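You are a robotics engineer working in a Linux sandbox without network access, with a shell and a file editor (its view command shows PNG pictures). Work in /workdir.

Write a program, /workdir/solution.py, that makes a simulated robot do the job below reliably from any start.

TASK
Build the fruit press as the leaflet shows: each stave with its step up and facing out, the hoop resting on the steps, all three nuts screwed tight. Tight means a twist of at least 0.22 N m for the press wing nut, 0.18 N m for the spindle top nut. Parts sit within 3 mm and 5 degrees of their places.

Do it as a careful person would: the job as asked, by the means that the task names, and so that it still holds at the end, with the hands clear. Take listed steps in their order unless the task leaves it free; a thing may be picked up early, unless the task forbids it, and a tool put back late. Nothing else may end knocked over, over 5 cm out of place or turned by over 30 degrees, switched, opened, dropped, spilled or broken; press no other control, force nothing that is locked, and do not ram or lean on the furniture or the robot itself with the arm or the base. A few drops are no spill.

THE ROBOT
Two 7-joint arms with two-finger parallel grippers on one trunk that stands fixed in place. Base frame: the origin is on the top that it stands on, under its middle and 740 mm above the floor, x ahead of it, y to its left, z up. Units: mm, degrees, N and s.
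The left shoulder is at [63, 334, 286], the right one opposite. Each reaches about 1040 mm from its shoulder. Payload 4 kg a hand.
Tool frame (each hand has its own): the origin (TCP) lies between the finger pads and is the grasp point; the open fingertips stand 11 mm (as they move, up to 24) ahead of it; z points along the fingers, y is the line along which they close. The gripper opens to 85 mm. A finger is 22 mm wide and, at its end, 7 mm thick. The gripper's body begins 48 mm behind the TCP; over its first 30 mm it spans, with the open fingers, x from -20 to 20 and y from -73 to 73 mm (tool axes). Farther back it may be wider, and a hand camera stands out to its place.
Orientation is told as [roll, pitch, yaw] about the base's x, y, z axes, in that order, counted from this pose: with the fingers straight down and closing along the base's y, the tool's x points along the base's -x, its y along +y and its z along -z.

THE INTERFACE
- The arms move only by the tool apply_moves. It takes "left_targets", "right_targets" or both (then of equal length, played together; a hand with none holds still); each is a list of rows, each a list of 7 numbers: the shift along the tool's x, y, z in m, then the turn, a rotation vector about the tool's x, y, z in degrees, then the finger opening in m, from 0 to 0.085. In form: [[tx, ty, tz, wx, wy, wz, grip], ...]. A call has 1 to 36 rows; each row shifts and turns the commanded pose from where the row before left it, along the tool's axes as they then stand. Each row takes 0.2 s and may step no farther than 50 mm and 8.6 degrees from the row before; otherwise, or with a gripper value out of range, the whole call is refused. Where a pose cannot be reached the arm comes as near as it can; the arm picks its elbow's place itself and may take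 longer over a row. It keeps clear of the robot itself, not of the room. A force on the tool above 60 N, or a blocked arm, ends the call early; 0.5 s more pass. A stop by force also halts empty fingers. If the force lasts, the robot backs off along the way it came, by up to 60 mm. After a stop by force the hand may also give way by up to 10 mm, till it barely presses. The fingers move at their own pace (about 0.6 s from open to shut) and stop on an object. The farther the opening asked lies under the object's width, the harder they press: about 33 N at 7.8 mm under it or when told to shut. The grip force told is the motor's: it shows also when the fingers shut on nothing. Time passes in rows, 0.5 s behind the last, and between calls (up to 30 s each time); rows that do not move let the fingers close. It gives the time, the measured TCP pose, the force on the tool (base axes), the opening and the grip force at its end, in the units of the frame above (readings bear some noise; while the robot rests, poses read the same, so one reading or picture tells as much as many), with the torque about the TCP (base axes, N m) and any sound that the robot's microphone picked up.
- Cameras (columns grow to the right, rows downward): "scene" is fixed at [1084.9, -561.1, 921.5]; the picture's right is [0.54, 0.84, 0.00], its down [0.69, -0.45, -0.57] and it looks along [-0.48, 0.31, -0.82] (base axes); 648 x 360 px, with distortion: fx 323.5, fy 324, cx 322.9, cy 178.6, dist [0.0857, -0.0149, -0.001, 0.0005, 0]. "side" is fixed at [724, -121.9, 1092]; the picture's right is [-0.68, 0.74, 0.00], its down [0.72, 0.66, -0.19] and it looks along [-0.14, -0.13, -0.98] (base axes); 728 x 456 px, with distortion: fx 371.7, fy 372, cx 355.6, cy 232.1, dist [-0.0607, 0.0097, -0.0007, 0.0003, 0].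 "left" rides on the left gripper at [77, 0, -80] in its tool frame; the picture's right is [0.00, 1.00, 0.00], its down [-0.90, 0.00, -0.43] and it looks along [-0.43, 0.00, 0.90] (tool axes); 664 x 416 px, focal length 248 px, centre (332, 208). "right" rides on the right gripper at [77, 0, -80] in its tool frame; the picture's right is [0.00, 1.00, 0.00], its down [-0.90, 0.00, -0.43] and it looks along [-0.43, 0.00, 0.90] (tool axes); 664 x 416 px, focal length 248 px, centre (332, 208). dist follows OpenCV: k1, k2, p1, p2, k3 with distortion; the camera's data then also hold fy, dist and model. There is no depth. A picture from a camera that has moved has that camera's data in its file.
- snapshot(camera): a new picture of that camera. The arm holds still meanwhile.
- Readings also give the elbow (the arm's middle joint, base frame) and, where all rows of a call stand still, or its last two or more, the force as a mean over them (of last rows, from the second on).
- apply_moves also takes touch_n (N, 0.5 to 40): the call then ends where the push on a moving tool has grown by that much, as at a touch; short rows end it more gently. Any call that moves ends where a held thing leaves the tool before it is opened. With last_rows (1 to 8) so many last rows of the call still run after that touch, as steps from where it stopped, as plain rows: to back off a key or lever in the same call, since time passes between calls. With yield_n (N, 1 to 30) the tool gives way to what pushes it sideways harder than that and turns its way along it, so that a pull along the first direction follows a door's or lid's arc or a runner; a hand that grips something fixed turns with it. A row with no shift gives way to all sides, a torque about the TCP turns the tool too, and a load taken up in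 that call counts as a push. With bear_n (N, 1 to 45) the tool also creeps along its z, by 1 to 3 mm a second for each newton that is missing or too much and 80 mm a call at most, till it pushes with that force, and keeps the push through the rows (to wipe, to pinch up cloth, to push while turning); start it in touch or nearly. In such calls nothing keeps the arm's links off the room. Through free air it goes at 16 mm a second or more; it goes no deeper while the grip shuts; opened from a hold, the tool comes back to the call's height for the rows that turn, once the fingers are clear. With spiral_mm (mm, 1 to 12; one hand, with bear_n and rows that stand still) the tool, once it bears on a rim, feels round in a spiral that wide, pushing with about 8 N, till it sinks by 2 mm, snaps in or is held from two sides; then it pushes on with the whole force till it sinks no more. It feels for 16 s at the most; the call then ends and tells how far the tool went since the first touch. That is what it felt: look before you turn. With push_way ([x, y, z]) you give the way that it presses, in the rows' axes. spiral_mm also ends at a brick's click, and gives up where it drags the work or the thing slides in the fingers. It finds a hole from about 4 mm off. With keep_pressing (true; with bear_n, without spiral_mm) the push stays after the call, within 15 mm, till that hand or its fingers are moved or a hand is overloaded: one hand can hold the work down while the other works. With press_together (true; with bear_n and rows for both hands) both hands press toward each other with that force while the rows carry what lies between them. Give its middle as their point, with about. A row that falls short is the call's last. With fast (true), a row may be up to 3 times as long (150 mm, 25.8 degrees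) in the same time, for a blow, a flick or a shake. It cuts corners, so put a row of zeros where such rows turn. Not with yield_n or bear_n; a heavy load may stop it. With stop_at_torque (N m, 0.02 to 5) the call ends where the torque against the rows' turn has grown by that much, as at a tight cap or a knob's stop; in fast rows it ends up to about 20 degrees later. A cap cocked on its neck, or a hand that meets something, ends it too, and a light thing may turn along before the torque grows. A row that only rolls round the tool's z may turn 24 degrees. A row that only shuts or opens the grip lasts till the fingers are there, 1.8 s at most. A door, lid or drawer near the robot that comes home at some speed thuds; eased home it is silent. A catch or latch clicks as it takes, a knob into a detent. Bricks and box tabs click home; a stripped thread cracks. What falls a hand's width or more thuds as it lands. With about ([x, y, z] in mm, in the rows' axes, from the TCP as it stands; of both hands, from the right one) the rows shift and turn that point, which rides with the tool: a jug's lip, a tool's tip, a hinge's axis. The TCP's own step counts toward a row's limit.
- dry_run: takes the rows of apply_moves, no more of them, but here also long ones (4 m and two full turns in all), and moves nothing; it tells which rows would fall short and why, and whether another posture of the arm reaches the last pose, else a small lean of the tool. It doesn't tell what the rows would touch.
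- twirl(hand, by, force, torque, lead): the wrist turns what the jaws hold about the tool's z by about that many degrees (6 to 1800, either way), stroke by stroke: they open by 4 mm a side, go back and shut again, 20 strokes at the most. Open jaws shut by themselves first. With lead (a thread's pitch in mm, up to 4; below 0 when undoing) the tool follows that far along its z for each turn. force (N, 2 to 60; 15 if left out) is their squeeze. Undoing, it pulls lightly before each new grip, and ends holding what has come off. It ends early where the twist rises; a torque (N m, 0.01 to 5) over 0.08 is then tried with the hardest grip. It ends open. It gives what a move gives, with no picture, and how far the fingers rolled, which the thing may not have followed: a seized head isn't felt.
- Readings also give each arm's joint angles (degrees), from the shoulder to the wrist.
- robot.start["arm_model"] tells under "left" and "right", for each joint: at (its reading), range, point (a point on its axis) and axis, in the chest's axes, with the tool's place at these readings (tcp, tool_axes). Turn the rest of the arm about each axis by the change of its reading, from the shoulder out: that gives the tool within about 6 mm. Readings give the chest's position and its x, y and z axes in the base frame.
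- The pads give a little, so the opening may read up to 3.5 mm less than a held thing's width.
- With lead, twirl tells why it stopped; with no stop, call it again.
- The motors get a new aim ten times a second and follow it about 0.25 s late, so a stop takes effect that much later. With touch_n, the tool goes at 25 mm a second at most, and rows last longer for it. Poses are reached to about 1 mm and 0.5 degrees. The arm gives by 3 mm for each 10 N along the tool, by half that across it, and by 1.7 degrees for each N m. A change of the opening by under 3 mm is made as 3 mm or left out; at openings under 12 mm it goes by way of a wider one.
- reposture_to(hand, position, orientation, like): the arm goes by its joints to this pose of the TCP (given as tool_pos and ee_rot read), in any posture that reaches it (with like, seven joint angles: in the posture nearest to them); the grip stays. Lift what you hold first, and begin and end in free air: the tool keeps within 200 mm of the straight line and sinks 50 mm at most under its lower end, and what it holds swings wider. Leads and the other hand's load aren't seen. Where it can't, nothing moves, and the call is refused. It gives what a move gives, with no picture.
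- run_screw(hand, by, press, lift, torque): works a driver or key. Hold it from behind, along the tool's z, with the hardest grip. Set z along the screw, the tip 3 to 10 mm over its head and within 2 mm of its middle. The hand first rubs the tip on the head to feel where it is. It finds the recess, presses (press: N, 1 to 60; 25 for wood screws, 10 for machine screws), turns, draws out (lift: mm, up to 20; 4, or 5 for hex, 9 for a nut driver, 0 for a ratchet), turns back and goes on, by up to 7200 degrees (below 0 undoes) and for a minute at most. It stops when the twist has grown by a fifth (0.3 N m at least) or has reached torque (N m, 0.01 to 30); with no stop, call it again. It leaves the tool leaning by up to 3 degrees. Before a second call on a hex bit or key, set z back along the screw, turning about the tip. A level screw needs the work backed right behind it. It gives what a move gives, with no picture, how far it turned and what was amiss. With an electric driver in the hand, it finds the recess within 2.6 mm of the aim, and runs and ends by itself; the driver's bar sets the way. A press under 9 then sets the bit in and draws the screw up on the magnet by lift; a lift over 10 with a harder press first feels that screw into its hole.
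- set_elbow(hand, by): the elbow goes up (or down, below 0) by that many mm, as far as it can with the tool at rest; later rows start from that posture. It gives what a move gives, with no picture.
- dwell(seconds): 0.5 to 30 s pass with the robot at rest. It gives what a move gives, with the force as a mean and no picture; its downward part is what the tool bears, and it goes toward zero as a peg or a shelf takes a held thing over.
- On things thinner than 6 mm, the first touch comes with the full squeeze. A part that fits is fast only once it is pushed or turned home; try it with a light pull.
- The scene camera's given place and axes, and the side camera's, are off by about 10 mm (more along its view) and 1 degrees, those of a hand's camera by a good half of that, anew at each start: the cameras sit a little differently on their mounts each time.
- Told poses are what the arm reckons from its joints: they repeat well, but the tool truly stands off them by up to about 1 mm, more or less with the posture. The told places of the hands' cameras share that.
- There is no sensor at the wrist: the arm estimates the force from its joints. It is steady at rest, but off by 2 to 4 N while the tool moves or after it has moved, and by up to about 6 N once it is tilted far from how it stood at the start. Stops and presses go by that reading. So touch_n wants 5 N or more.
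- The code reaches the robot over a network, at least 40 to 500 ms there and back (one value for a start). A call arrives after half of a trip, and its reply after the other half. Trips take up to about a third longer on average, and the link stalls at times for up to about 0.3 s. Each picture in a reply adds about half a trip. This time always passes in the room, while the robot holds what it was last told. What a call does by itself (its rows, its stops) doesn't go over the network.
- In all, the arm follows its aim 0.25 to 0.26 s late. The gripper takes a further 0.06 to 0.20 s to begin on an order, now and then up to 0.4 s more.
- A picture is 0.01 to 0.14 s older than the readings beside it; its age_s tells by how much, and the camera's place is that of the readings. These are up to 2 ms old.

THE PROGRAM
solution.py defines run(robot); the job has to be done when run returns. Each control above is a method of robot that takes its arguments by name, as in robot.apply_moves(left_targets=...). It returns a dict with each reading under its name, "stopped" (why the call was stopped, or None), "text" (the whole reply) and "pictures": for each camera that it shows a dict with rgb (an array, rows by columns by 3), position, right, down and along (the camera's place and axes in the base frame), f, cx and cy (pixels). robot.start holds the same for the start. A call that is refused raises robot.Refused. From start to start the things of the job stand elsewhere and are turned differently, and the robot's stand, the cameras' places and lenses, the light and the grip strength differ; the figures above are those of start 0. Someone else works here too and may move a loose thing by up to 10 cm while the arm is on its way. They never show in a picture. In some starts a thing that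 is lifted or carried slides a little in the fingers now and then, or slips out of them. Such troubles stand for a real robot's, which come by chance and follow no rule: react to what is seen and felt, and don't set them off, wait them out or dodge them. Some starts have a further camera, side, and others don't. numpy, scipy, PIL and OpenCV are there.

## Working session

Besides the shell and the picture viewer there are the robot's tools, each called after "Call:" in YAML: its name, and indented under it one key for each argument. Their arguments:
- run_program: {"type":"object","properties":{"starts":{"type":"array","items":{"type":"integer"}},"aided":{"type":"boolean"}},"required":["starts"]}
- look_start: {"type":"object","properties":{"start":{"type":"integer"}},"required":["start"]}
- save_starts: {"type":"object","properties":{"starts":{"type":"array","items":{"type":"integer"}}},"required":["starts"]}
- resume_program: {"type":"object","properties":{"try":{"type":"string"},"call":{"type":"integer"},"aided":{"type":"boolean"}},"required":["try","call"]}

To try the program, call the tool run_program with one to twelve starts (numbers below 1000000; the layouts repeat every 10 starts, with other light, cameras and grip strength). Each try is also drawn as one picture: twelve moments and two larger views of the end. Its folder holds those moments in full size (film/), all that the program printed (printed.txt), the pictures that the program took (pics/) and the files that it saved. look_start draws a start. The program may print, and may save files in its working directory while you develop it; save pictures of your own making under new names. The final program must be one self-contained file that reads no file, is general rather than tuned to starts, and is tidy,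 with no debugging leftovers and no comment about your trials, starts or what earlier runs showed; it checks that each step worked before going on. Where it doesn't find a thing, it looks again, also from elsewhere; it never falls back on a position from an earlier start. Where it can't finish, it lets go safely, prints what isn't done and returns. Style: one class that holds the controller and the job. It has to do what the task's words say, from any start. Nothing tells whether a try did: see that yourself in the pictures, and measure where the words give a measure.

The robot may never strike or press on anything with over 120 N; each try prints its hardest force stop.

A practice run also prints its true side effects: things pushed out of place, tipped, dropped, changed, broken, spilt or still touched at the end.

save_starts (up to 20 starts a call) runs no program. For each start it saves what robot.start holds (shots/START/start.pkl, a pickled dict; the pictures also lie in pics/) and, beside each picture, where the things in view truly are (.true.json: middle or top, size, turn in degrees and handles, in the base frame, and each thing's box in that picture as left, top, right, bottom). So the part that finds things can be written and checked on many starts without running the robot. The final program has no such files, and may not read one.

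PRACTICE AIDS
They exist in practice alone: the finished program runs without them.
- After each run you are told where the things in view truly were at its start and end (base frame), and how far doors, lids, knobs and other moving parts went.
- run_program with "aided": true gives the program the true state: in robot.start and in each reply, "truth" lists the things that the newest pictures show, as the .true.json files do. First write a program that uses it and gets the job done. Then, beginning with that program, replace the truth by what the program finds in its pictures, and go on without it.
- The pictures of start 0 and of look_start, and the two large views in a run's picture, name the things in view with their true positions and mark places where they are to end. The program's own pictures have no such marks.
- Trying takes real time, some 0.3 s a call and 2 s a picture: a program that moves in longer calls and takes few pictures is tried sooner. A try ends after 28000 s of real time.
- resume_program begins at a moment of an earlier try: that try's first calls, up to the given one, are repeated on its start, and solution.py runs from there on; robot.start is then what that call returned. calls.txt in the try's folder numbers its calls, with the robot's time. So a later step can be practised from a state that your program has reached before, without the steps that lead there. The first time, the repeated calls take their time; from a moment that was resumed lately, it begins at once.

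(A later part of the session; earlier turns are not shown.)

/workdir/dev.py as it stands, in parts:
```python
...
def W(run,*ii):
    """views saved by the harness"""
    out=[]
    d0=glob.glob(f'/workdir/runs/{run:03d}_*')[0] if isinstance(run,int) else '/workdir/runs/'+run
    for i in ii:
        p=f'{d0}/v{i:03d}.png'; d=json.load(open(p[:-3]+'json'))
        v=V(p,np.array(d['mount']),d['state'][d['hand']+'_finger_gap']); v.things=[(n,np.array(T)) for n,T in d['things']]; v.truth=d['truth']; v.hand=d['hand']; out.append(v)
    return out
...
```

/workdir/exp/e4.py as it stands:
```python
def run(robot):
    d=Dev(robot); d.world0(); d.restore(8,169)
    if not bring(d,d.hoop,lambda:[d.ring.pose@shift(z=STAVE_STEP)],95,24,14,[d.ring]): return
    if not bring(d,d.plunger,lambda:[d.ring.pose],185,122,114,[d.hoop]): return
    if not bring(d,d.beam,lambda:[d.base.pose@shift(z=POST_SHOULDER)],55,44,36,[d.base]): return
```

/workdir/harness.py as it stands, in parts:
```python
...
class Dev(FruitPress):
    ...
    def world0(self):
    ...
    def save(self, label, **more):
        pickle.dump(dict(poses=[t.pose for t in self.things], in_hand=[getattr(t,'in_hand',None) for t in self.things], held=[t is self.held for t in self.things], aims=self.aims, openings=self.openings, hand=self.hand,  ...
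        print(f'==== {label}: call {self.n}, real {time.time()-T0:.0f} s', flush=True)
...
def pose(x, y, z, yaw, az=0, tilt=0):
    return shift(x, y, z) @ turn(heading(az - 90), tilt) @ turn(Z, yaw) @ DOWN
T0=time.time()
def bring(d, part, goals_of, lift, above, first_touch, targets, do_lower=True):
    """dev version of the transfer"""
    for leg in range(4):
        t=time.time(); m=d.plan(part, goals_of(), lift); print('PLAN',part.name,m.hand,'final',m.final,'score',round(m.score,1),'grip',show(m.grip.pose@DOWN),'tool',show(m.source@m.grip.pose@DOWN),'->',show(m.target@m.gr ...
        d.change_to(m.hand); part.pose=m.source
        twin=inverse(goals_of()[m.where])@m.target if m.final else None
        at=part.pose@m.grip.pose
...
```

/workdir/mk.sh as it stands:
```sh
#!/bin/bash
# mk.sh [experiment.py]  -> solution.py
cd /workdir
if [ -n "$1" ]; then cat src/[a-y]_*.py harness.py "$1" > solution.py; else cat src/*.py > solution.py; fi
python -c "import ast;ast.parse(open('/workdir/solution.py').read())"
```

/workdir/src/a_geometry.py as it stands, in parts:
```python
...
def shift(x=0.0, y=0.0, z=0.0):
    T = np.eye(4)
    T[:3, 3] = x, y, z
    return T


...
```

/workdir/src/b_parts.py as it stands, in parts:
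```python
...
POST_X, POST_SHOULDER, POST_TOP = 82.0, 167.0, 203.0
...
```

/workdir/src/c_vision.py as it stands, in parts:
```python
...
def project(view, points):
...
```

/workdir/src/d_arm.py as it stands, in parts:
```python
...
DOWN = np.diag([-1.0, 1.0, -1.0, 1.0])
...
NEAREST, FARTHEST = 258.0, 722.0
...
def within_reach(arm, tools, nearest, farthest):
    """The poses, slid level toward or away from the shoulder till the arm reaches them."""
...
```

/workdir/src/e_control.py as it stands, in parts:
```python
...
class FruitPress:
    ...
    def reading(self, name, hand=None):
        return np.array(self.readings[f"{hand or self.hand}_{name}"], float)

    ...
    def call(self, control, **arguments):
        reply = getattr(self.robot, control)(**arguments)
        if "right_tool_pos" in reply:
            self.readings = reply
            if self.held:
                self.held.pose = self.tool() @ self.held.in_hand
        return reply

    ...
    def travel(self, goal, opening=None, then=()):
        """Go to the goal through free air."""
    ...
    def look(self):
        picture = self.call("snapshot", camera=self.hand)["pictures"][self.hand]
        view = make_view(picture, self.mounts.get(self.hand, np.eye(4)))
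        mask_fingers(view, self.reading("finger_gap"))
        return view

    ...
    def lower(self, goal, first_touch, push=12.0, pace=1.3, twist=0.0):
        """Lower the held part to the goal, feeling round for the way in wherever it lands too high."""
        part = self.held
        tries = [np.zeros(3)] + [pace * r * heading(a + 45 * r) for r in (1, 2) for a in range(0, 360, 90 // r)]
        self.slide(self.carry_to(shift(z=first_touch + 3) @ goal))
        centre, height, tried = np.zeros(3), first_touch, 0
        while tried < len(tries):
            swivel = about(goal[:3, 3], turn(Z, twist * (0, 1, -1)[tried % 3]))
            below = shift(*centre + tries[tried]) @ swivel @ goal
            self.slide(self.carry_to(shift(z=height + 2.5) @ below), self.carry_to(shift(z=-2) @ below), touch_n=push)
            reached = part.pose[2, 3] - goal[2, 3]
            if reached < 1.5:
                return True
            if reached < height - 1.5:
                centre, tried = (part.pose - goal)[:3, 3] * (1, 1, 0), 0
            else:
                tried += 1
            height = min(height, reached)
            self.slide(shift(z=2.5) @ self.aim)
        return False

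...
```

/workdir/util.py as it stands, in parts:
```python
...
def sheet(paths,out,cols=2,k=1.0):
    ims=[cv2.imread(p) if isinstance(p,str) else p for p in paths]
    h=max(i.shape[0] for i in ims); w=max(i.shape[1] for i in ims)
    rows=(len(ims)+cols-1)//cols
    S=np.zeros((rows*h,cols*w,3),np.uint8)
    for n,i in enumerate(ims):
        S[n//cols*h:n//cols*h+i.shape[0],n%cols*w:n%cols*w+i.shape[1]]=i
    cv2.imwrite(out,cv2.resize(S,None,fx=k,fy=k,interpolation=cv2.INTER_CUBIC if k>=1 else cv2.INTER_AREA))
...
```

```bash
cd /workdir && for r in 008 009 010; do echo $r; wc -l runs/${r}_start0/calls.txt; head -3 runs/${r}_start0/calls.txt; sed -n '35,39p;131,136p;168,172p' runs/${r}_start0/calls.txt; head -c 900 runs/${r}_start0/printed.txt; echo; done
```

```text
008
169 runs/008_start0/calls.txt
1 3.9 s apply_moves
2 9.4 s apply_moves
3 13.0 s set_elbow
35 81.0 s apply_moves
36 81.5 s snapshot
37 89.6 s apply_moves
38 90.1 s snapshot
39 91.5 s apply_moves
131 273.9 s apply_moves
132 275.9 s apply_moves
133 277.1 s apply_moves
134 281.1 s apply_moves
135 282.9 s apply_moves
136 283.3 s snapshot
168 348.0 s apply_moves
169 348.4 s snapshot
[[-1.   0.6  1.5  2.3  2.9  3.1  3.1  3.1  3.2  1.9]
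 [-4.  -2.2  0.5  2.2  1.9  3.2  3.1  3.6  2.9  3.9]
 [-inf -inf -inf -inf -inf -0.3  0.   0.5  0.5  1.6]
 [-inf -inf -inf -1.3 -0.9  1.6  1.8  2.   2.2  0.9]
 [-inf -inf -inf -inf -inf  1.6  1.4  2.   1.2  2.2]
 [-2.3 -1.3 -0.2  1.1  1.5  2.1  2.3  2.4  2.7  1.4]
 [-3.2  0.3  1.5  2.3  2.9  3.2  3.4  3.6  3.8  2. ]
 [-inf -inf -inf -inf -inf -0.3  0.   0.2  0.4  1. ]
 [-inf -inf -inf -1.3 -0.9  1.6  1.8  2.   2.2  0.9]
 [-inf -inf -inf -inf -inf  1.1  0.9  1.5  1.   1.6]]
stave [ 161. -260.] slot 18 grip [5.56, 0.0, 88.9] rpy [0.0, -32.0, 180.0] -0.9807033923242274
#37 t89.6 apply r [14] at [ 166.2 -259.8  150.8] [   0.   -32.3 -180. ] err [-0.4  0.2 -1.1] F [-1.9 -2.6  4.4] T [0.34, -0.71, -0.16] gap 24.0 0.1 J [ 44  20  37 134 -16  64   7]
#38 snap v000
      fit stave share 0.54 n 69 moved [-1.19, 0.61, 0.0] [0.18, -0.11, -0.19] ->
009
201 runs/009_start0/calls.txt
1 3.9 s apply_moves
2 9.4 s apply_moves
3 13.0 s set_elbow
35 81.0 s apply_moves
36 81.5 s snapshot
37 89.6 s apply_moves
38 90.1 s snapshot
39 91.5 s apply_moves
131 271.5 s apply_moves
132 273.5 s apply_moves
133 274.8 s apply_moves
134 282.0 s apply_moves
135 282.4 s snapshot
136 284.1 s apply_moves
168 351.2 s snapshot
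169 355.1 s apply_moves
170 356.6 s apply_moves
171 357.1 s snapshot
172 358.4 s apply_moves
PLAN hoop right final True score 1.5 grip [53.5, 0.0, 43.38] rpy [0.0, 0.0, -90.0] tool [735.02, -281.61, 51.38] rpy [0.0, 0.0, 50.0] -> [506.91, -160.51, 161.38] rpy [0.0, 0.0, 74.38] 2.5s
#170 t282.0 apply r [17] at [ 735.3 -282.1  105.7] [ 0.3  0.  49.7] err [ 0.3 -0.5 -0.7] F [-1.8 -0.2  0.8] T [-0.07, -0.3, 0.17] gap 18.1 0.1 J [  19   67   54   42  -49   86 -116]
#171 snap v000
      fit hoop share 0.62 n 232 moved [0.29, 0.09, -0.16] [-0.02, -0.01, 0.0] -> [776.29, -315.91, 7.84] rpy [0.01, 0.02, 140.0]
#172 t284.1 apply r [1] at [ 736.3 -280.7   80.9] [ 0.2 -0.1 49.9] err [ 1.   0.8 -0.3] F [-1.3 -1.6 -0.1] T [0.18, -0.3, -0.03] gap 18.1 0.0 J [  19   69   54   44  -49   83 -115]
#173 t286.2 apply r {'right_targets': 2, 'touch_n': 10} at [ 735.9 -280.8   50.7] [ 0.2 -0.2 49.9] err [ 0.6  0.7 -0.5] F [-1.1 -0.9  2.3] T [0.21, -0.17, 0.26] gap 18.1 0.0 J [  20   71   55   46  -52  
010
237 runs/010_start0/calls.txt
1 3.9 s apply_moves
2 9.4 s apply_moves
3 13.0 s set_elbow
35 81.0 s apply_moves
36 81.5 s snapshot
37 89.6 s apply_moves
38 90.1 s snapshot
39 91.5 s apply_moves
131 273.9 s apply_moves
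132 275.9 s apply_moves
133 274.8 s apply_moves
134 278.6 s apply_moves
135 280.4 s apply_moves
136 280.8 s snapshot
168 345.4 s apply_moves
169 345.8 s snapshot
170 350.9 s apply_moves
171 351.4 s snapshot
172 353.0 s apply_moves
PLAN hoop right final True score 1.5 grip [53.5, 0.0, 43.38] rpy [0.0, 0.0, -90.0] tool [735.02, -281.61, 51.38] rpy [0.0, 0.0, 50.0] -> [506.91, -160.51, 161.38] rpy [0.0, 0.0, 74.38] 2.4s
#170 t350.9 apply r [6] at [ 734.7 -282.1  106. ] [ 0.2  0.3 49.8] err [-0.3 -0.5 -0.4] F [-1.1  0.4  0.6] T [-0.07, -0.2, 0.07] gap 18.1 0.2 J [  17   65   44   42  -40   83 -119]
#171 snap v000
      fit hoop share 0.63 n 225 moved [-0.02, -0.18, -0.41] [-0.0, 0.04, 0.0] -> [775.98, -316.18, 7.59] rpy [0.03, -0.03, 140.0]
#172 t353.0 apply r [1] at [ 735.  -282.5   80.3] [ 0.   0.3 49.8] err [-0.  -0.7 -0.7] F [-1.1 -0.5  0.3] T [0.12, -0.2, -0.01] gap 18.1 0.0 J [  17   67   44   44  -40   80 -118]
#173 t355.2 apply r {'right_targets': 2, 'touch_n': 10} at [ 734.8 -283.2   50.6] [ 0.   0.3 49.8] err [-0.2 -1.4 -0.4] F [-0.6 -0.8  1.1] T [0.11, -0.12, 0.09] gap 18.1 0.0 J [  17   68   43   46  -40  
```

View /workdir/runs/010_start0/film.png

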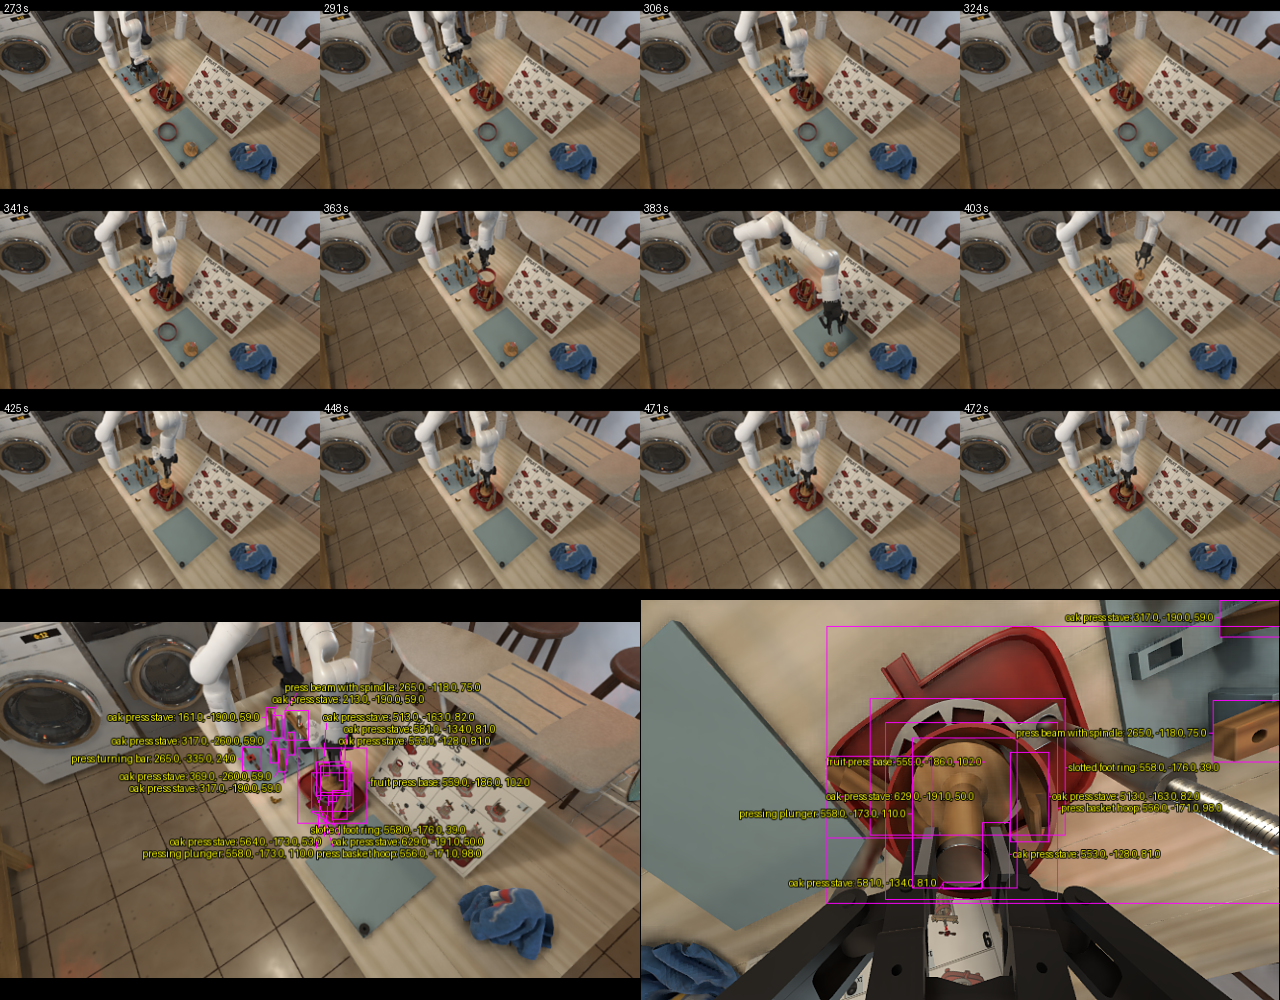

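```bash
cd /workdir && (sed 's/^    d.slide(shift(z=60)@d.aim); d.look(); print(d.true(.stave.)); d.save(.end.)//' exp/e3.py; tail -3 exp/e4.py) > exp/e5.py && tail -8 exp/e5.py && python - <<'E'
p='harness.py'; s=open(p).read()
s=s.replace("T0=time.time()\n","""T0=time.time()
import builtins
LOG=open('log.txt','w')
def print(*a,**k):
    k.pop('flush',None); builtins.print(*a,file=LOG,flush=True,**k)
    if os.getcwd().startswith('/tmp/fake'): builtins.print(*a,**k)
""")
open(p,'w').write(s)
E
./mk.sh exp/e5.py
```

```text
            ok=d.lower(goal,17); print('   LOWERED',ok,show(inverse(goal)@s.pose))
            if not ok: return
            d.let_go(grip.opening,45); s.pose=goal
            d.save('stave')

    if not bring(d,d.hoop,lambda:[d.ring.pose@shift(z=STAVE_STEP)],95,24,14,[d.ring]): return
    if not bring(d,d.plunger,lambda:[d.ring.pose],185,122,114,[d.hoop]): return
    if not bring(d,d.beam,lambda:[d.base.pose@shift(z=POST_SHOULDER)],55,44,36,[d.base]): return
```

Call:
resume_program:
  try: "005_start0"
  call: 36
  aided: true

```text
start 0: the program ran to its end; ended at 496 s after 225 calls; force stops 0; side effects: fp plate is still touched; picture: runs/011_start0/film.png
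truly, at the start (base frame, mm): fruit press base middle [559.0, -186.0, 102.0], turned 5.0 degrees; slotted foot ring middle [828.0, -163.0, 17.0], turned 3.0 degrees; oak press stave middle [161.0, -260.0, 59.0], turned 0.0 degrees; oak press stave middle [213.0, -260.0, 59.0], turned 0.0 degrees; oak press stave middle [265.0, -260.0, 59.0], turned 0.0 degrees; oak press stave middle [317.0, -260.0, 59.0], turned 0.0 degrees; oak press stave middle [369.0, -260.0, 59.0], turned 0.0 degrees; oak press stave middle [161.0, -190.0, 59.0], turned 0.0 degrees; oak press stave middle [213.0, -190.0, 59.0], turned 0.0 degrees; oak press stave middle [265.0, -190.0, 59.0], turned 0.0 degrees; oak press stave middle [317.0, -190.0, 59.0], turned 0.0 degrees; oak press stave middle [369.0, -190.0, 59.0], turned 0.0 degrees; press basket hoop middle [776.0, -316.0, 21.0], turned 3.0 degrees; pressing plunger middle [931.0, -268.0, 54.0], turned 3.0 degrees; press beam with spindle middle [265.0, -118.0, 75.0], turned 0.0 degrees; press turning bar middle [265.0, -335.0, 24.0], turned 0.0 degrees
truly, at the end (base frame, mm): fruit press base middle [559.0, -186.0, 102.0], turned 5.0 degrees; slotted foot ring middle [559.0, -175.0, 39.0], turned -175.0 degrees; oak press stave middle [604.0, -156.0, 81.0], turned 113.0 degrees; oak press stave middle [554.0, -125.0, 81.0], turned -175.0 degrees; oak press stave middle [584.0, -132.0, 81.0], turned 149.0 degrees; oak press stave middle [533.0, -218.0, 81.0], turned -31.0 degrees; oak press stave middle [607.0, -186.0, 81.0], turned 77.0 degrees; oak press stave middle [563.0, -225.0, 81.0], turned 5.0 degrees; oak press stave middle [513.0, -195.0, 81.0], turned -67.0 degrees; oak press stave middle [526.0, -137.0, 81.0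], turned -139.0 degrees; oak press stave middle [591.0, -213.0, 81.0], turned 41.0 degrees; oak press stave middle [510.0, -164.0, 81.0], turned -103.0 degrees; press basket hoop middle [558.0, -175.0, 131.0], turned 28.0 degrees; pressing plunger middle [560.0, -175.0, 77.0], turned -73.0 degrees; press beam with spindle middle [265.0, -118.0, 75.0], turned 0.0 degrees; press turning bar middle [265.0, -335.0, 24.0], turned 0.0 degrees
```

```bash
cd /workdir && grep -c "LOWERED True" runs/011_start0/log.txt; sed -n '/PLAN hoop/,$p' runs/011_start0/log.txt | sed -e 's/stopped in row \([0-9]*\).*got/touch row \1/' -e 's/ J \[.*\]//' -e "s/{'right_targets': //" | cut -c1-190
```

```text
11
PLAN hoop right final True score 1.5 grip [53.5, 0.0, 43.38] rpy [0.0, 0.0, -90.0] tool [735.02, -281.61, 51.38] rpy [0.0, 0.0, 50.0] -> [507.0, -161.33, 161.38] rpy [0.0, 0.0, 74.47] 1.4s
#194 t381.6 apply r [9] at [ 735.1 -280.8  106.2] [ 0.1  0.  49.9] err [ 0.1  0.8 -0.2] F [-0.1 -0.5  1.5] T [0.1, -0.22, 0.03] gap 18.1 0.1
#195 snap v020
      fit hoop share 0.63 n 225 moved [-0.01, -0.14, -0.23] [-0.1, -0.07, -0.0] -> [775.99, -316.14, 7.77] rpy [0.03, 0.12, 140.0]
#196 t383.3 apply r [1] at [ 735.6 -281.1   81.2] [ 0.1  0.  49.9] err [0.7 0.6 0.2] F [0.2 0.3 0.4] T [-0.14, -0.05, 0.07] gap 18.1 0.1
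#197 t385.4 apply r 2, 'touch_n': 10} at [ 735.1 -281.5   50.1] [ 0.1  0.1 49.9] err [ 0.2  0.2 -0.9] F [ 0.  -0.2  1.4] T [0.04, -0.13, 0.16] gap 18.1 0.1
#198 t386.9 apply r [1] at [ 735.1 -281.4   50.6] [ 0.   0.  49.8] err [ 0.2  0.3 -0.4] F [ 0.  -0.4  1.4] T [0.05, -0.09, 0.08] gap 4.1 29.4
#199 t388.2 apply r [2] at [ 735.2 -281.9   79.9] [ 0.1  0.1 49.9] err [ 0.3 -0.2 -1.1] F [ 0.3 -0.9 -1.7] T [0.11, 0.05, 0.08] gap 4.1 29.4
#200 snap v021
      fit hoop share 0.52 n 192 moved [1.08, 0.44, -0.44] [0.17, -0.1, 0.26] -> [776.89, -316.18, 36.43] rpy [-0.07, -0.13, 140.16]
==== taken: call 200, real 436 s
#201 t392.9 apply r [15] at [ 506.  -160.3  255.3] [-0.1  0.3 74.2] err [-0.4  1.2 -1. ] F [ 0.   0.4 -0.6] T [0.05, 0.01, 0.07] gap 4.1 29.6
#202 t394.5 apply r [3] at [ 506.2 -161.2  184.2] [ 0.   0.2 74.2] err [-0.2  0.3 -1.1] F [ 0.7 -0.8  0.7] T [0.19, 0.14, 0.06] gap 4.1 29.7
#203 snap v022
      fit ring share 0.48 n 272 moved [-0.09, 0.4, 0.0] [0.0, 0.0, -0.16] -> [558.46, -175.25, 30.0] rpy [0.0, 0.0, 4.31]
      fit hoop share 0.50 n 194 moved [-0.27, 0.01, -0.66] [-0.99, 0.99, 0.25] -> [558.09, -175.37, 140.17] rpy [1.26, -0.72, 164.71]
==== above: call 203, real 445 s
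#204 t396.3 apply r [1] at [ 506.1 -161.1  177.3] [-0.8 -1.1 73.7] err [ 0.2  0.4 -1. ] F [ 0.3  0.  -0.3] T [0.1, 0.04, 0.15] gap 4.1 30.0
#205 t398.2 apply r 2, 'touch_n': 12.0} at [ 506.3 -160.8  161. ] [-0.9 -1.  73.6] err [0.4 0.7 1.7] F [-1.1 -1.   5.1] T [0.15, -0.03, 0.13] gap 4.1 29.6
   LOWERED True [-0.35, -0.53, -0.16] rpy [0.06, 0.19, -0.2]
#206 t400.0 apply r [1] at [ 506.1 -160.7  161.1] [-0.8 -1.1 73.7] err [0.2 0.8 1.8] F [-0.3 -0.9  2.1] T [0.2, -0.12, 0.13] gap 18.1 0.1
#207 t401.4 apply r [2] at [ 506.  -161.1  204. ] [-0.9 -1.1 73.7] err [ 0.1  0.4 -0.3] F [-0.1  0.1 -1.1] T [0.01, 0.01, 0.08] gap 18.1 0.0
#208 snap v023
      fit hoop share 0.65 n 248 moved [0.78, -0.04, 0.37] [-0.35, -0.33, -0.0] -> [559.24, -175.29, 118.37] rpy [0.25, 0.42, 164.31]
[([558.0, -175.0, 131.0], 28.0, 0)]
==== done hoop: call 208, real 458 s
PLAN plunger right final False score -6.1 grip [6.5, 0.0, 89.75] rpy [0.0, -40.0, 180.0] tool [924.89, -265.78, 97.75] rpy [0.0, -40.0, -20.0] -> [454.25, 30.13, 89.75] rpy [-0.0, -40.0, -60
#209 t412.3 apply r [36] at [ 911.7 -269.5  248.6] [  0.  -39.9 -20. ] err [-13.2  -3.7  95.8] F [ 1.1 -0.1 -2.1] T [0.05, -0.11, 0.1] gap 36.7 0.0
#210 t413.8 apply r [3] at [ 925.7 -265.7  154.7] [  0.  -40.5 -20.1] err [0.8 0.1 1.9] F [ 1.2 -0.2 -0.9] T [-0.02, 0.08, -0.01] gap 36.7 0.0
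#211 snap v024
      fit plunger share 0.54 n 213 moved [-0.24, -0.28, 0.3] [0.05, 0.12, 0.0] -> [930.76, -268.28, 8.3] rpy [-0.0, -0.13, 160.0]
#212 t415.7 apply r [1] at [ 925.4 -265.7  129.4] [  0.3 -39.9 -20.2] err [0.6 0.4 1.3] F [ 1.1  0.9 -1. ] T [-0.14, -0.02, -0.07] gap 36.7 0.0
#213 t417.8 apply r 2, 'touch_n': 10} at [ 923.4 -266.    95.6] [  0.2 -39.5 -20.2] err [-1.4  0.1 -2.5] F [ 0.6  0.5 -0.8] T [0.01, -0.02, 0.18] gap 36.7 0.1
#214 t419.3 apply r [1] at [ 923.4 -265.8   95.5] [  0.1 -39.5 -20.1] err [-1.4  0.3 -2.6] F [ 0.7  0.4 -0.8] T [0.0, -0.03, 0.18] gap 26.5 33.0
#215 t420.6 apply r [2] at [ 924.1 -266.   125.8] [  0.2 -39.4 -20.3] err [-0.7  0.1 -2.3] F [ 0.8  0.1 -3.8] T [-0.11, -0.12, -0.05] gap 26.5 33.2
#216 snap v025
      fit plunger share 0.50 n 177 moved [-0.69, -0.12, -0.17] [0.14, -0.17, -0.17] -> [930.64, -268.52, 38.42] rpy [-0.34, -0.12, 159.65]
==== taken: call 216, real 477 s
#217 t426.4 apply r [20] at [452.8  29.5 117. ] [ -0.4 -39.7 -59.4] err [-1.6 -1.5 -0.4] F [ 0.1 -1.9 -0.6] T [0.26, -0.02, 0.2] gap 26.5 32.5
#218 snap v026
      fit plunger share 0.45 n 176 moved [0.18, 0.03, 0.39] [0.19, 0.3, 0.1] -> [456.05, 22.67, 30.05] rpy [0.28, -0.14, 120.27]
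#219 t429.6 apply r 2, 'touch_n': 6} at [452.3  29.6  87.9] [ -0.4 -40.  -59.5] err [-1.5 -1.7  4. ] F [-1.2 -1.5  0.8] T [0.24, -0.17, 0.23] gap 26.5 32.8 
      >> ["touch row 2"]
   SET [455.77, 22.37, 0.99] rpy [0.28, 0.16, 120.17]
#220 t431.1 apply r [1] at [452.3  29.6  87.9] [ -0.4 -40.  -59.5] err [-1.6 -1.7 -0. ] F [-1.2 -1.4  0.5] T [0.27, -0.17, 0.24] gap 37.3 0.1
#221 t432.4 apply r [2] at [452.5  29.9 117.9] [ -0.2 -39.9 -59.6] err [-1.4 -1.4 -0. ] F [ 0.9 -2.1 -2. ] T [0.07, 0.08, -0.03] gap 37.3 0.0
==== staged: call 221, real 491 s
PLAN plunger right final True score 3.3 grip [0.0, 0.0, 97.12] rpy [0.0, 0.0, 0.0] tool [457.5, 24.5, 97.12] rpy [0.0, 0.0, 120.0] -> [558.46, -175.25, 127.12] rpy [0.0, 0.0, 84.31] 1.6s
#222 t440.3 apply r [26] at [455.9  23.  152.2] [  0.2   0.3 120.2] err [-1.6 -1.5  0.1] F [ 0.  -1.2  0.3] T [0.19, -0.05, -0.03] gap 37.3 0.1
#223 snap v027
      fit plunger share 0.43 n 203 moved [-1.3, -1.06, 0.14] [-0.02, -0.21, 0.0] -> [456.2, 23.44, 0.14] rpy [-0.17, 0.12, 120.0]
#224 t442.2 apply r [1] at [455.8  22.7 127. ] [ -0.2   0.1 120.3] err [-0.  -0.8 -0.3] F [-0.4 -0.4  1.4] T [0.11, -0.25, 0.11] gap 37.3 0.1
#225 t444.4 apply r 2, 'touch_n': 10} at [456.4  23.2  96.9] [ -0.2   0.1 120.3] err [ 0.6 -0.3 -0.4] F [-0.2 -0.9  3. ] T [0.1, -0.09, 0.02] gap 37.3 0.0
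#226 t445.7 apply r [1] at [456.3  23.4  97.5] [ -0.3   0.1 120.3] err [ 0.5 -0.1  0.2] F [-0.7 -0.8  3.2] T [0.1, -0.09, 0.03] gap 26.5 32.3
#227 t447.0 apply r [2] at [456.2  23.5 127.5] [ -0.2   0.1 120.3] err [0.4 0.  0.2] F [-0.9 -1.4 -0.9] T [0.24, -0.13, 0.01] gap 26.5 32.6
#228 snap v028
      fit plunger share 0.48 n 159 moved [0.27, -0.13, 0.43] [-0.11, -0.07, -0.0] -> [456.72, 23.62, 30.58] rpy [-0.2, 0.25, 120.3]
==== taken: call 228, real 507 s
#229 t451.2 apply r [12] at [ 558.6 -176.6  310.9] [-0.1 -0.5 84.4] err [ 0.3 -1.1 -1. ] F [ 0.5 -0.9 -0.6] T [0.21, 0.08, 0.11] gap 26.5 33.1
#230 t452.9 apply r [3] at [ 558.5 -176.1  247.4] [-0.1 -0.5 84.5] err [ 0.2 -0.6 -1.5] F [-1.1 -1.3  1.4] T [0.17, -0.21, 0.21] gap 26.5 33.4
#231 snap v029
      fit hoop share 0.74 n 220 moved [-0.56, 0.36, -0.01] [0.0, -0.0, -0.0] -> [558.68, -174.94, 118.36] rpy [0.25, 0.42, 164.31]
      fit plunger share 0.53 n 157 moved [0.1, -0.16, 1.93] [-0.01, -0.01, -0.0] -> [559.02, -175.44, 152.41] rpy [-0.11, -0.34, 84.5]
==== above: call 231, real 515 s
#232 t454.7 apply r [1] at [ 558.9 -176.3  240.7] [-0.1 -0.5 84.5] err [ 0.7 -0.9 -1.3] F [-0.5 -1.1  0.9] T [0.16, -0.15, 0.25] gap 26.5 32.7
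#233 t460.7 apply r 6, 'touch_n': 12.0} at [ 558.9 -176.   127.4] [-0.3 -0.6 84.5] err [ 0.7 -0.6  4.4] F [-2.6 -0.8 11.2] T [0.17, 0.02, 0.1] gap 26.5 32.4
#234 t461.8 apply r [1] at [ 558.9 -176.   127.4] [-0.3 -0.6 84.5] err [ 0.7 -0.6  1.9] F [-1.2 -1.6  8.6] T [0.21, 0.0, 0.08] gap 26.5 32.4
#235 t463.2 apply r 2, 'touch_n': 12.0} at [ 559.2 -175.8  127.5] [-0.3 -0.6 84.5] err [-0.3 -0.5  4.5] F [-4.4 -1.9 10.9] T [0.18, -0.22, 0.01] gap 26.5 32.3
#236 t464.4 apply r [1] at [ 559.4 -175.6  127.6] [-0.2 -0.6 84.4] err [-0.1 -0.3  2.1] F [-4.1 -2.4  8.3] T [0.19, -0.23, -0.05] gap 26.5 32.5
#237 t466.1 apply r 2, 'touch_n': 12.0} at [ 559.6 -175.   127.5] [-0.1 -0.5 84.5] err [-0.8 -0.6  4.5] F [-1.7 -1.8  1.8] T [0.21, -0.13, -0.05] gap 26.5 32.6 
      >> ["touch row 2"]
#238 t467.2 apply r [1] at [ 560.4 -174.8  128.6] [ 0.3 -0.5 84.5] err [ 0.5  0.1 -1.2] F [-3.3 -2.1 -0.6] T [0.27, 0.05, -0.09] gap 26.5 33.1
#239 t468.6 apply r 2, 'touch_n': 12.0} at [ 559.3 -174.9  127.5] [-0.2 -0.6 84.5] err [ 0.7 -0.5  4.5] F [-4.8 -2.2  7.8] T [0.18, -0.04, 0.06] gap 26.5 32.7
#240 t469.8 apply r [1] at [ 559.5 -174.7  127.6] [-0.1 -0.5 84.5] err [ 0.9 -0.3  2.1] F [-4.2 -2.9  5.3] T [0.21, 0.02, 0.05] gap 26.5 33.0
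#241 t471.1 apply r 2, 'touch_n': 12.0} at [ 559.2 -175.7  127.2] [-0.2 -0.6 84.5] err [0.6 0.5 4.2] F [-5.  -0.9  9.3] T [0.1, -0.1, 0.01] gap 26.5 33.1
#242 t472.2 apply r [1] at [ 559.2 -175.7  127.2] [-0.2 -0.6 84.5] err [0.6 0.5 1.7] F [-2.3 -0.4  4. ] T [0.15, -0.1, 0.0] gap 26.5 33.0
#243 t473.7 apply r 2, 'touch_n': 12.0} at [ 559.7 -175.5  127.4] [ 0.1 -0.6 84.5] err [-0.7  0.7  4.4] F [-6.3 -0.3  9.4] T [0.14, 0.0, -0.11] gap 26.5 33.0
#244 t474.8 apply r [1] at [ 560.  -175.5  127.7] [ 0.3 -0.7 84.5] err [-0.4  0.7  2.2] F [-5.3  0.2  6. ] T [0.2, 0.05, -0.09] gap 26.5 32.9
#245 t476.2 apply r 2, 'touch_n': 12.0} at [ 560.1 -173.5  128.2] [ 0.2 -0.6 84.4] err [ 0.6 -0.8  5.2] F [-4.5 -3.7  8.2] T [0.22, 0.13, -0.04] gap 26.5 32.9
#246 t477.3 apply r [1] at [ 560.  -173.5  128.2] [ 0.2 -0.5 84.4] err [ 0.5 -0.8  2.7] F [-3.4 -2.7  4.7] T [0.17, 0.05, -0.05] gap 26.5 32.6
#247 t478.7 apply r 2, 'touch_n': 12.0} at [ 559.3 -173.7  127.5] [-0.3 -0.7 84.5] err [ 1.6 -0.2  4.5] F [-1.1 -2.6  6.4] T [0.1, 0.11, 0.04] gap 26.5 32.9
#248 t479.8 apply r [1] at [ 559.2 -173.9  127.3] [-0.3 -0.6 84.5] err [ 1.5 -0.4  1.8] F [ 0.5 -1.6  2.1] T [0.05, -0.03, 0.02] gap 26.5 32.9
#249 t481.2 apply r 2, 'touch_n': 12.0} at [ 557.4 -174.7  127.2] [-0.2 -0.6 84.6] err [0.5 0.6 4.2] F [-2.  -0.5  8.7] T [-0.13, 0.13, 0.01] gap 26.5 32.9
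#250 t482.4 apply r [1] at [ 557.5 -174.7  127.2] [-0.2 -0.6 84.5] err [0.6 0.6 1.7] F [-0.4 -0.3  3.1] T [-0.1, -0.05, 0.08] gap 26.5 32.7
#251 t483.8 apply r 2, 'touch_n': 12.0} at [ 558.8 -176.4  127.2] [-0.2 -0.6 84.5] err [1.1 0.8 4.2] F [-3.   0.3  7.5] T [-0.04, -0.17, 0.03] gap 26.5 33.1
#252 t484.9 apply r [1] at [ 558.9 -176.4  127.2] [-0.2 -0.6 84.5] err [1.2 0.8 1.7] F [-1.1  0.3  3. ] T [-0.01, -0.14, 0.03] gap 26.5 32.4
#253 t486.3 apply r 2, 'touch_n': 12.0} at [ 560.1 -176.3  127.5] [ 0.1 -0.6 84.5] err [0.6 1.6 4.5] F [-5.2  1.3  8.5] T [-0.11, -0.03, 0.01] gap 26.5 32.7
#254 t487.5 apply r [1] at [ 560.  -176.5  127.4] [ 0.  -0.7 84.5] err [0.5 1.4 1.9] F [-3.1  1.8  5. ] T [-0.04, -0.07, 0.0] gap 26.5 32.6
#255 t488.9 apply r 2, 'touch_n': 12.0} at [ 560.5 -176.1  127.7] [ 0.6 -0.5 84.5] err [-0.8  1.1  4.7] F [-7.6  0.8  9.2] T [-0.11, 0.12, -0.03] gap 26.5 32.7
#256 t489.9 apply r [1] at [ 560.5 -176.2  127.7] [ 0.5 -0.5 84.5] err [-0.8  1.   2.2] F [-5.9  1.1  5.4] T [-0.1, 0.1, -0.01] gap 26.5 33.0
#257 t491.4 apply r 2, 'touch_n': 12.0} at [ 560.8 -175.2  127.8] [ 0.6 -0.3 84.3] err [-1.3  0.1  4.8] F [-7.8 -1.5  9.1] T [-0.07, 0.12, -0.07] gap 26.5 32.8
#258 t492.5 apply r [1] at [ 560.9 -175.2  127.8] [ 0.7 -0.4 84.3] err [-1.2  0.1  2.3] F [-7.2  0.2  6. ] T [-0.12, 0.08, -0.07] gap 26.5 32.4
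#259 t493.9 apply r 2, 'touch_n': 12.0} at [ 561.  -174.5  127.8] [ 0.5 -0.3 84.4] err [-0.3 -1.   4.8] F [-6.7 -3.4  8.7] T [-0.01, 0.0, 0.02] gap 26.5 32.8
#260 t495.1 apply r [1] at [ 560.9 -174.4  127.8] [ 0.4 -0.2 84.4] err [-0.4 -0.9  2.3] F [-5.2 -2.8  5.1] T [-0.03, -0.01, 0.01] gap 26.5 32.9
   LOWERED False [1.3, -1.97, 2.81] rpy [0.39, -0.04, 0.09]
#261 snap v030
```

```bash
cd /workdir
python - <<'E'
p='src/e_control.py'; s=open(p).read()
s=s.replace("if reached < 1.5:","if reached < 4:")
open(p,'w').write(s)
E
cat > lg.sh <<'E'
#!/bin/bash
# lg.sh RUN [sed range]
sed -n "${2:-1,\$}p" /workdir/runs/$(printf %03d $1)_*/log.txt | sed -e 's/stopped in row \([0-9]*\).*got/touch row \1/' -e "s/{'[a-z]*_targets': //" -e 's/  */ /g' | cut -c1-${3:-200}
E
chmod +x lg.sh
cat > exp/e6.py <<'E'
def run(robot):
    d=Dev(robot); d.world0()
    d.hand='left'; d.travel(pose(330,380,400,60)); d.hand='right'
    for (x,y),yaws in [((468,-347),(100,180,260)),((172,-380),(20,100,180))]:
        for yaw in yaws:
            T=within_reach(d.arms['right'],pose(x,y,75,yaw)[None],NEAREST,FARTHEST)[0]
            try: d.travel(T); d.look()
            except RuntimeError as e: print(e)
    if not bring(d,d.beam,lambda:[d.base.pose@shift(z=POST_SHOULDER)],55,44,36,[d.base]): return
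    T=d.aim; d.call('reposture_to',hand='right',position=T[:3,3].tolist(),orientation=Rotation.from_matrix((T@DOWN)[:3,:3]).as_euler("ZYX",degrees=True)[::-1].tolist(),like=d.reading('joint angles').tolist()); d.save('end')
E
./mk.sh exp/e6.py && python fake.py | grep -vE "^#|fit " | cut -c1-160
```

```text
PLAN beam right final True score 4.5 grip [0.0, 0.0, 86.0] rpy [0.0, 0.0, 0.0] tool [265.0, -118.0, 139.6] rpy [0.0, 0.0, 0.0] -> [557.5, -175.5, 253.0] rpy [0.
==== taken: call 22, real 1 s
==== above: call 25, real 1 s
   LOWERED True [0.0, 0.0, -2.0] rpy [-0.0, 0.0, 0.0]
[]
==== done beam: call 30, real 1 s
==== end: call 31, real 1 s
```

Call:
run_program:
  starts: [0]
  aided: true

```text
start 0: the program ran to its end; ended at 71 s after 31 calls; force stops 0; side effects: none; picture: runs/012_start0/film.png
truly, at the start (base frame, mm): fruit press base middle [559.0, -186.0, 102.0], turned 5.0 degrees; slotted foot ring middle [828.0, -163.0, 17.0], turned 3.0 degrees; oak press stave middle [161.0, -260.0, 59.0], turned 0.0 degrees; oak press stave middle [213.0, -260.0, 59.0], turned 0.0 degrees; oak press stave middle [265.0, -260.0, 59.0], turned 0.0 degrees; oak press stave middle [317.0, -260.0, 59.0], turned 0.0 degrees; oak press stave middle [369.0, -260.0, 59.0], turned 0.0 degrees; oak press stave middle [161.0, -190.0, 59.0], turned 0.0 degrees; oak press stave middle [213.0, -190.0, 59.0], turned 0.0 degrees; oak press stave middle [265.0, -190.0, 59.0], turned 0.0 degrees; oak press stave middle [317.0, -190.0, 59.0], turned 0.0 degrees; oak press stave middle [369.0, -190.0, 59.0], turned 0.0 degrees; press basket hoop middle [776.0, -316.0, 21.0], turned 3.0 degrees; pressing plunger middle [931.0, -268.0, 54.0], turned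 3.0 degrees; press beam with spindle middle [265.0, -118.0, 75.0], turned 0.0 degrees; press turning bar middle [265.0, -335.0, 24.0], turned 0.0 degrees
truly, at the end (base frame, mm): fruit press base middle [559.0, -186.0, 102.0], turned 5.0 degrees; slotted foot ring middle [828.0, -163.0, 17.0], turned 3.0 degrees; oak press stave middle [161.0, -260.0, 59.0], turned 0.0 degrees; oak press stave middle [213.0, -260.0, 59.0], turned 0.0 degrees; oak press stave middle [265.0, -260.0, 59.0], turned 0.0 degrees; oak press stave middle [317.0, -260.0, 59.0], turned 0.0 degrees; oak press stave middle [369.0, -260.0, 59.0], turned 0.0 degrees; oak press stave middle [161.0, -190.0, 59.0], turned 0.0 degrees; oak press stave middle [213.0, -190.0, 59.0], turned 0.0 degrees; oak press stave middle [265.0, -190.0, 59.0], turned 0.0 degrees; oak press stave middle [317.0, -190.0, 59.0], turned 0.0 degrees; oak press stave middle [369.0, -190.0, 59.0], turned 0.0 degrees; press basket hoop middle [776.0, -316.0, 21.0], turned 3.0 degrees; pressing plunger middle [931.0, -268.0, 54.0], turned 3.0 degrees; press beam with spindle middle [557.0, -175.0, 192.0], turned -175.0 degrees; press turning bar middle [265.0, -335.0, 24.0], turned 0.0 degrees
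```

```bash
cd /workdir && ./lg.sh 12 '/PLAN/,$' 170 && python - <<'E'
from dev import *
vs=W(12,0,1,2,3,4,5)
out=[]
for v,c in zip(vs,[(468,-347,8)]*3+[(172,-380,8)]*3):
    p=project(v,np.array([c],float))[0].astype(int); im=v.rgb[max(p[1]-50,0):p[1]+50,p[0]-50:p[0]+50,::-1]; out.append(cv2.resize(im,None,fx=4,fy=4,interpolation=cv2.INTER_CUBIC))
sheet(out,'v/a.png',3)
E
```

```text
PLAN beam right final True score 4.5 grip [0.0, 0.0, 86.0] rpy [0.0, 0.0, 0.0] tool [265.0, -118.0, 139.6] rpy [0.0, 0.0, 0.0] -> [557.5, -175.5, 253.0] rpy [0.0, 0.0, -1
#16 t45.7 apply r [27] at [ 265.1 -117.3 194.8] [0. 0.1 0.2] err [0.1 0.7 0.2] F [-0.6 -1.9 -0.7] T [0.33, -0.17, 0.23] gap 30.5 0.0 J [ -9 18 -67 121 21 54 111]
#17 snap v006
 fit beam share 0.65 n 318 moved [0.52, -0.66, -0.3] [-0.06, -0.0, -0.09] -> [265.52, -118.66, 53.3] rpy [-0.06, -0.0, -0.09]
#18 t47.5 apply r [1] at [ 265.3 -118.3 168.8] [-0.1 0.2 0.1] err [-0.2 0.3 -0.5] F [-0.9 -0.1 0.7] T [0.09, -0.1, 0.2] gap 30.5 0.0 J [ -5 21 -63 123 25 50 106]
#19 t49.6 apply r 2, 'touch_n': 10} at [ 265.5 -118.2 138.9] [-0.1 0.2 0.2] err [-0. 0.4 -0.4] F [-0.6 1.1 1.3] T [-0.17, -0.05, 0.13] gap 30.5 0.0 J [ 0 24 -58 126 30 44
#20 t51.1 apply r [1] at [ 265.6 -118.2 139.2] [-0.1 0.1 0.1] err [ 0.1 0.4 -0.1] F [-0.6 1.5 1.1] T [-0.21, -0.09, 0.11] gap 10.0 32.9 J [ 0 24 -58 126 30 44 101]
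#21 t52.5 apply r [2] at [ 265.6 -118.1 170. ] [0. 0.1 0.1] err [0.1 0.5 0.7] F [-0.2 0.2 -4.1] T [0.08, 0.04, -0.01] gap 10.0 32.5 J [ -5 21 -64 123 25 50 107]
#22 snap v007
 fit beam share 0.67 n 178 moved [0.15, -0.63, -0.14] [-0.17, -0.24, -0.18] -> [265.66, -118.73, 83.96] rpy [-0.17, -0.24, -0.07]
==== taken: call 22, real 43 s
#23 t60.2 apply r [29] at [ 557.2 -174.6 308.1] [ 0.3 0.3 -174.8] err [-0. 1.3 0.1] F [-0.5 -0.2 -2.3] T [0.05, -0.15, 0.11] gap 10.0 32.7 J [ 3 32 -27 66 14 85 -23]
#24 t61.3 apply r [1] at [ 557.4 -174.6 296.8] [ 0.3 0.3 -175.1] err [ 0.2 1.3 -0.2] F [-1.2 -0.7 -2.2] T [0.17, -0.08, 0.2] gap 10.0 33.3 J [ 3 32 -27 68 15 83 -23]
#25 snap v008
 fit base share 0.57 n 243 moved [-0.51, 0.25, 0.0] [0.0, 0.0, 0.1] -> [556.99, -175.25, 0.0] rpy [0.0, 0.0, 4.8]
 fit beam share 0.64 n 179 moved [0.36, 0.16, 0.98] [-0.01, -0.12, 0.03] -> [557.98, -174.24, 211.73] rpy [0.15, 0.08, -175.25]
==== above: call 25, real 55 s
#26 t63.1 apply r [1] at [ 556.5 -174.9 291.6] [ 0.2 0.3 -175.1] err [-0. 0.9 0.5] F [-0.8 -0.4 -2.9] T [0.11, -0.09, 0.17] gap 10.0 33.0 J [ 3 32 -27 69 14 82 -23]
#27 t65.9 apply r 3, 'touch_n': 12.0} at [ 556.3 -174.8 255.8] [ 0.2 0.4 -175.1] err [-0.2 1. 5.7] F [-1.5 -0.9 7.1] T [0.04, 0.15, 0.12] gap 10.0 32.9 J [ 2 33 -26 74 15
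 LOWERED True [-0.11, -0.96, 3.73] rpy [0.05, 0.18, -0.05]
#28 t67.8 apply r [1] at [ 556.3 -174.9 255.9] [ 0.2 0.3 -175.1] err [-0.2 0.9 5.8] F [0.3 0. 1. ] T [0.01, 0.08, 0.13] gap 30.5 0.0 J [ 3 33 -26 74 15 76 -24]
#29 t69.2 apply r [2] at [ 556.6 -174.3 296.2] [ 0.2 0.4 -175.1] err [0.1 1.5 1.1] F [-1.6 -0.2 -1.3] T [0.07, -0.26, -0.05] gap 30.5 0.0 J [ 3 32 -26 68 14 82 -23]
#30 snap v009
 fit beam share 0.59 n 311 moved [-0.33, 0.3, 2.12] [0.02, -0.27, -0.0] -> [556.66, -174.95, 169.12] rpy [0.0, 0.27, -175.2]
[([557.0, -175.0, 192.0], -175.0, 0)]
==== done beam: call 30, real 64 s
#31 t71.0 repos r {'position': [556.545628672925, -175.81984904547747, 295.0678290331946], 'orientation': [0.14964599177769677, 0.21840966986475668, -175.05411454614074]}
==== end: call 31, real 65 s
```

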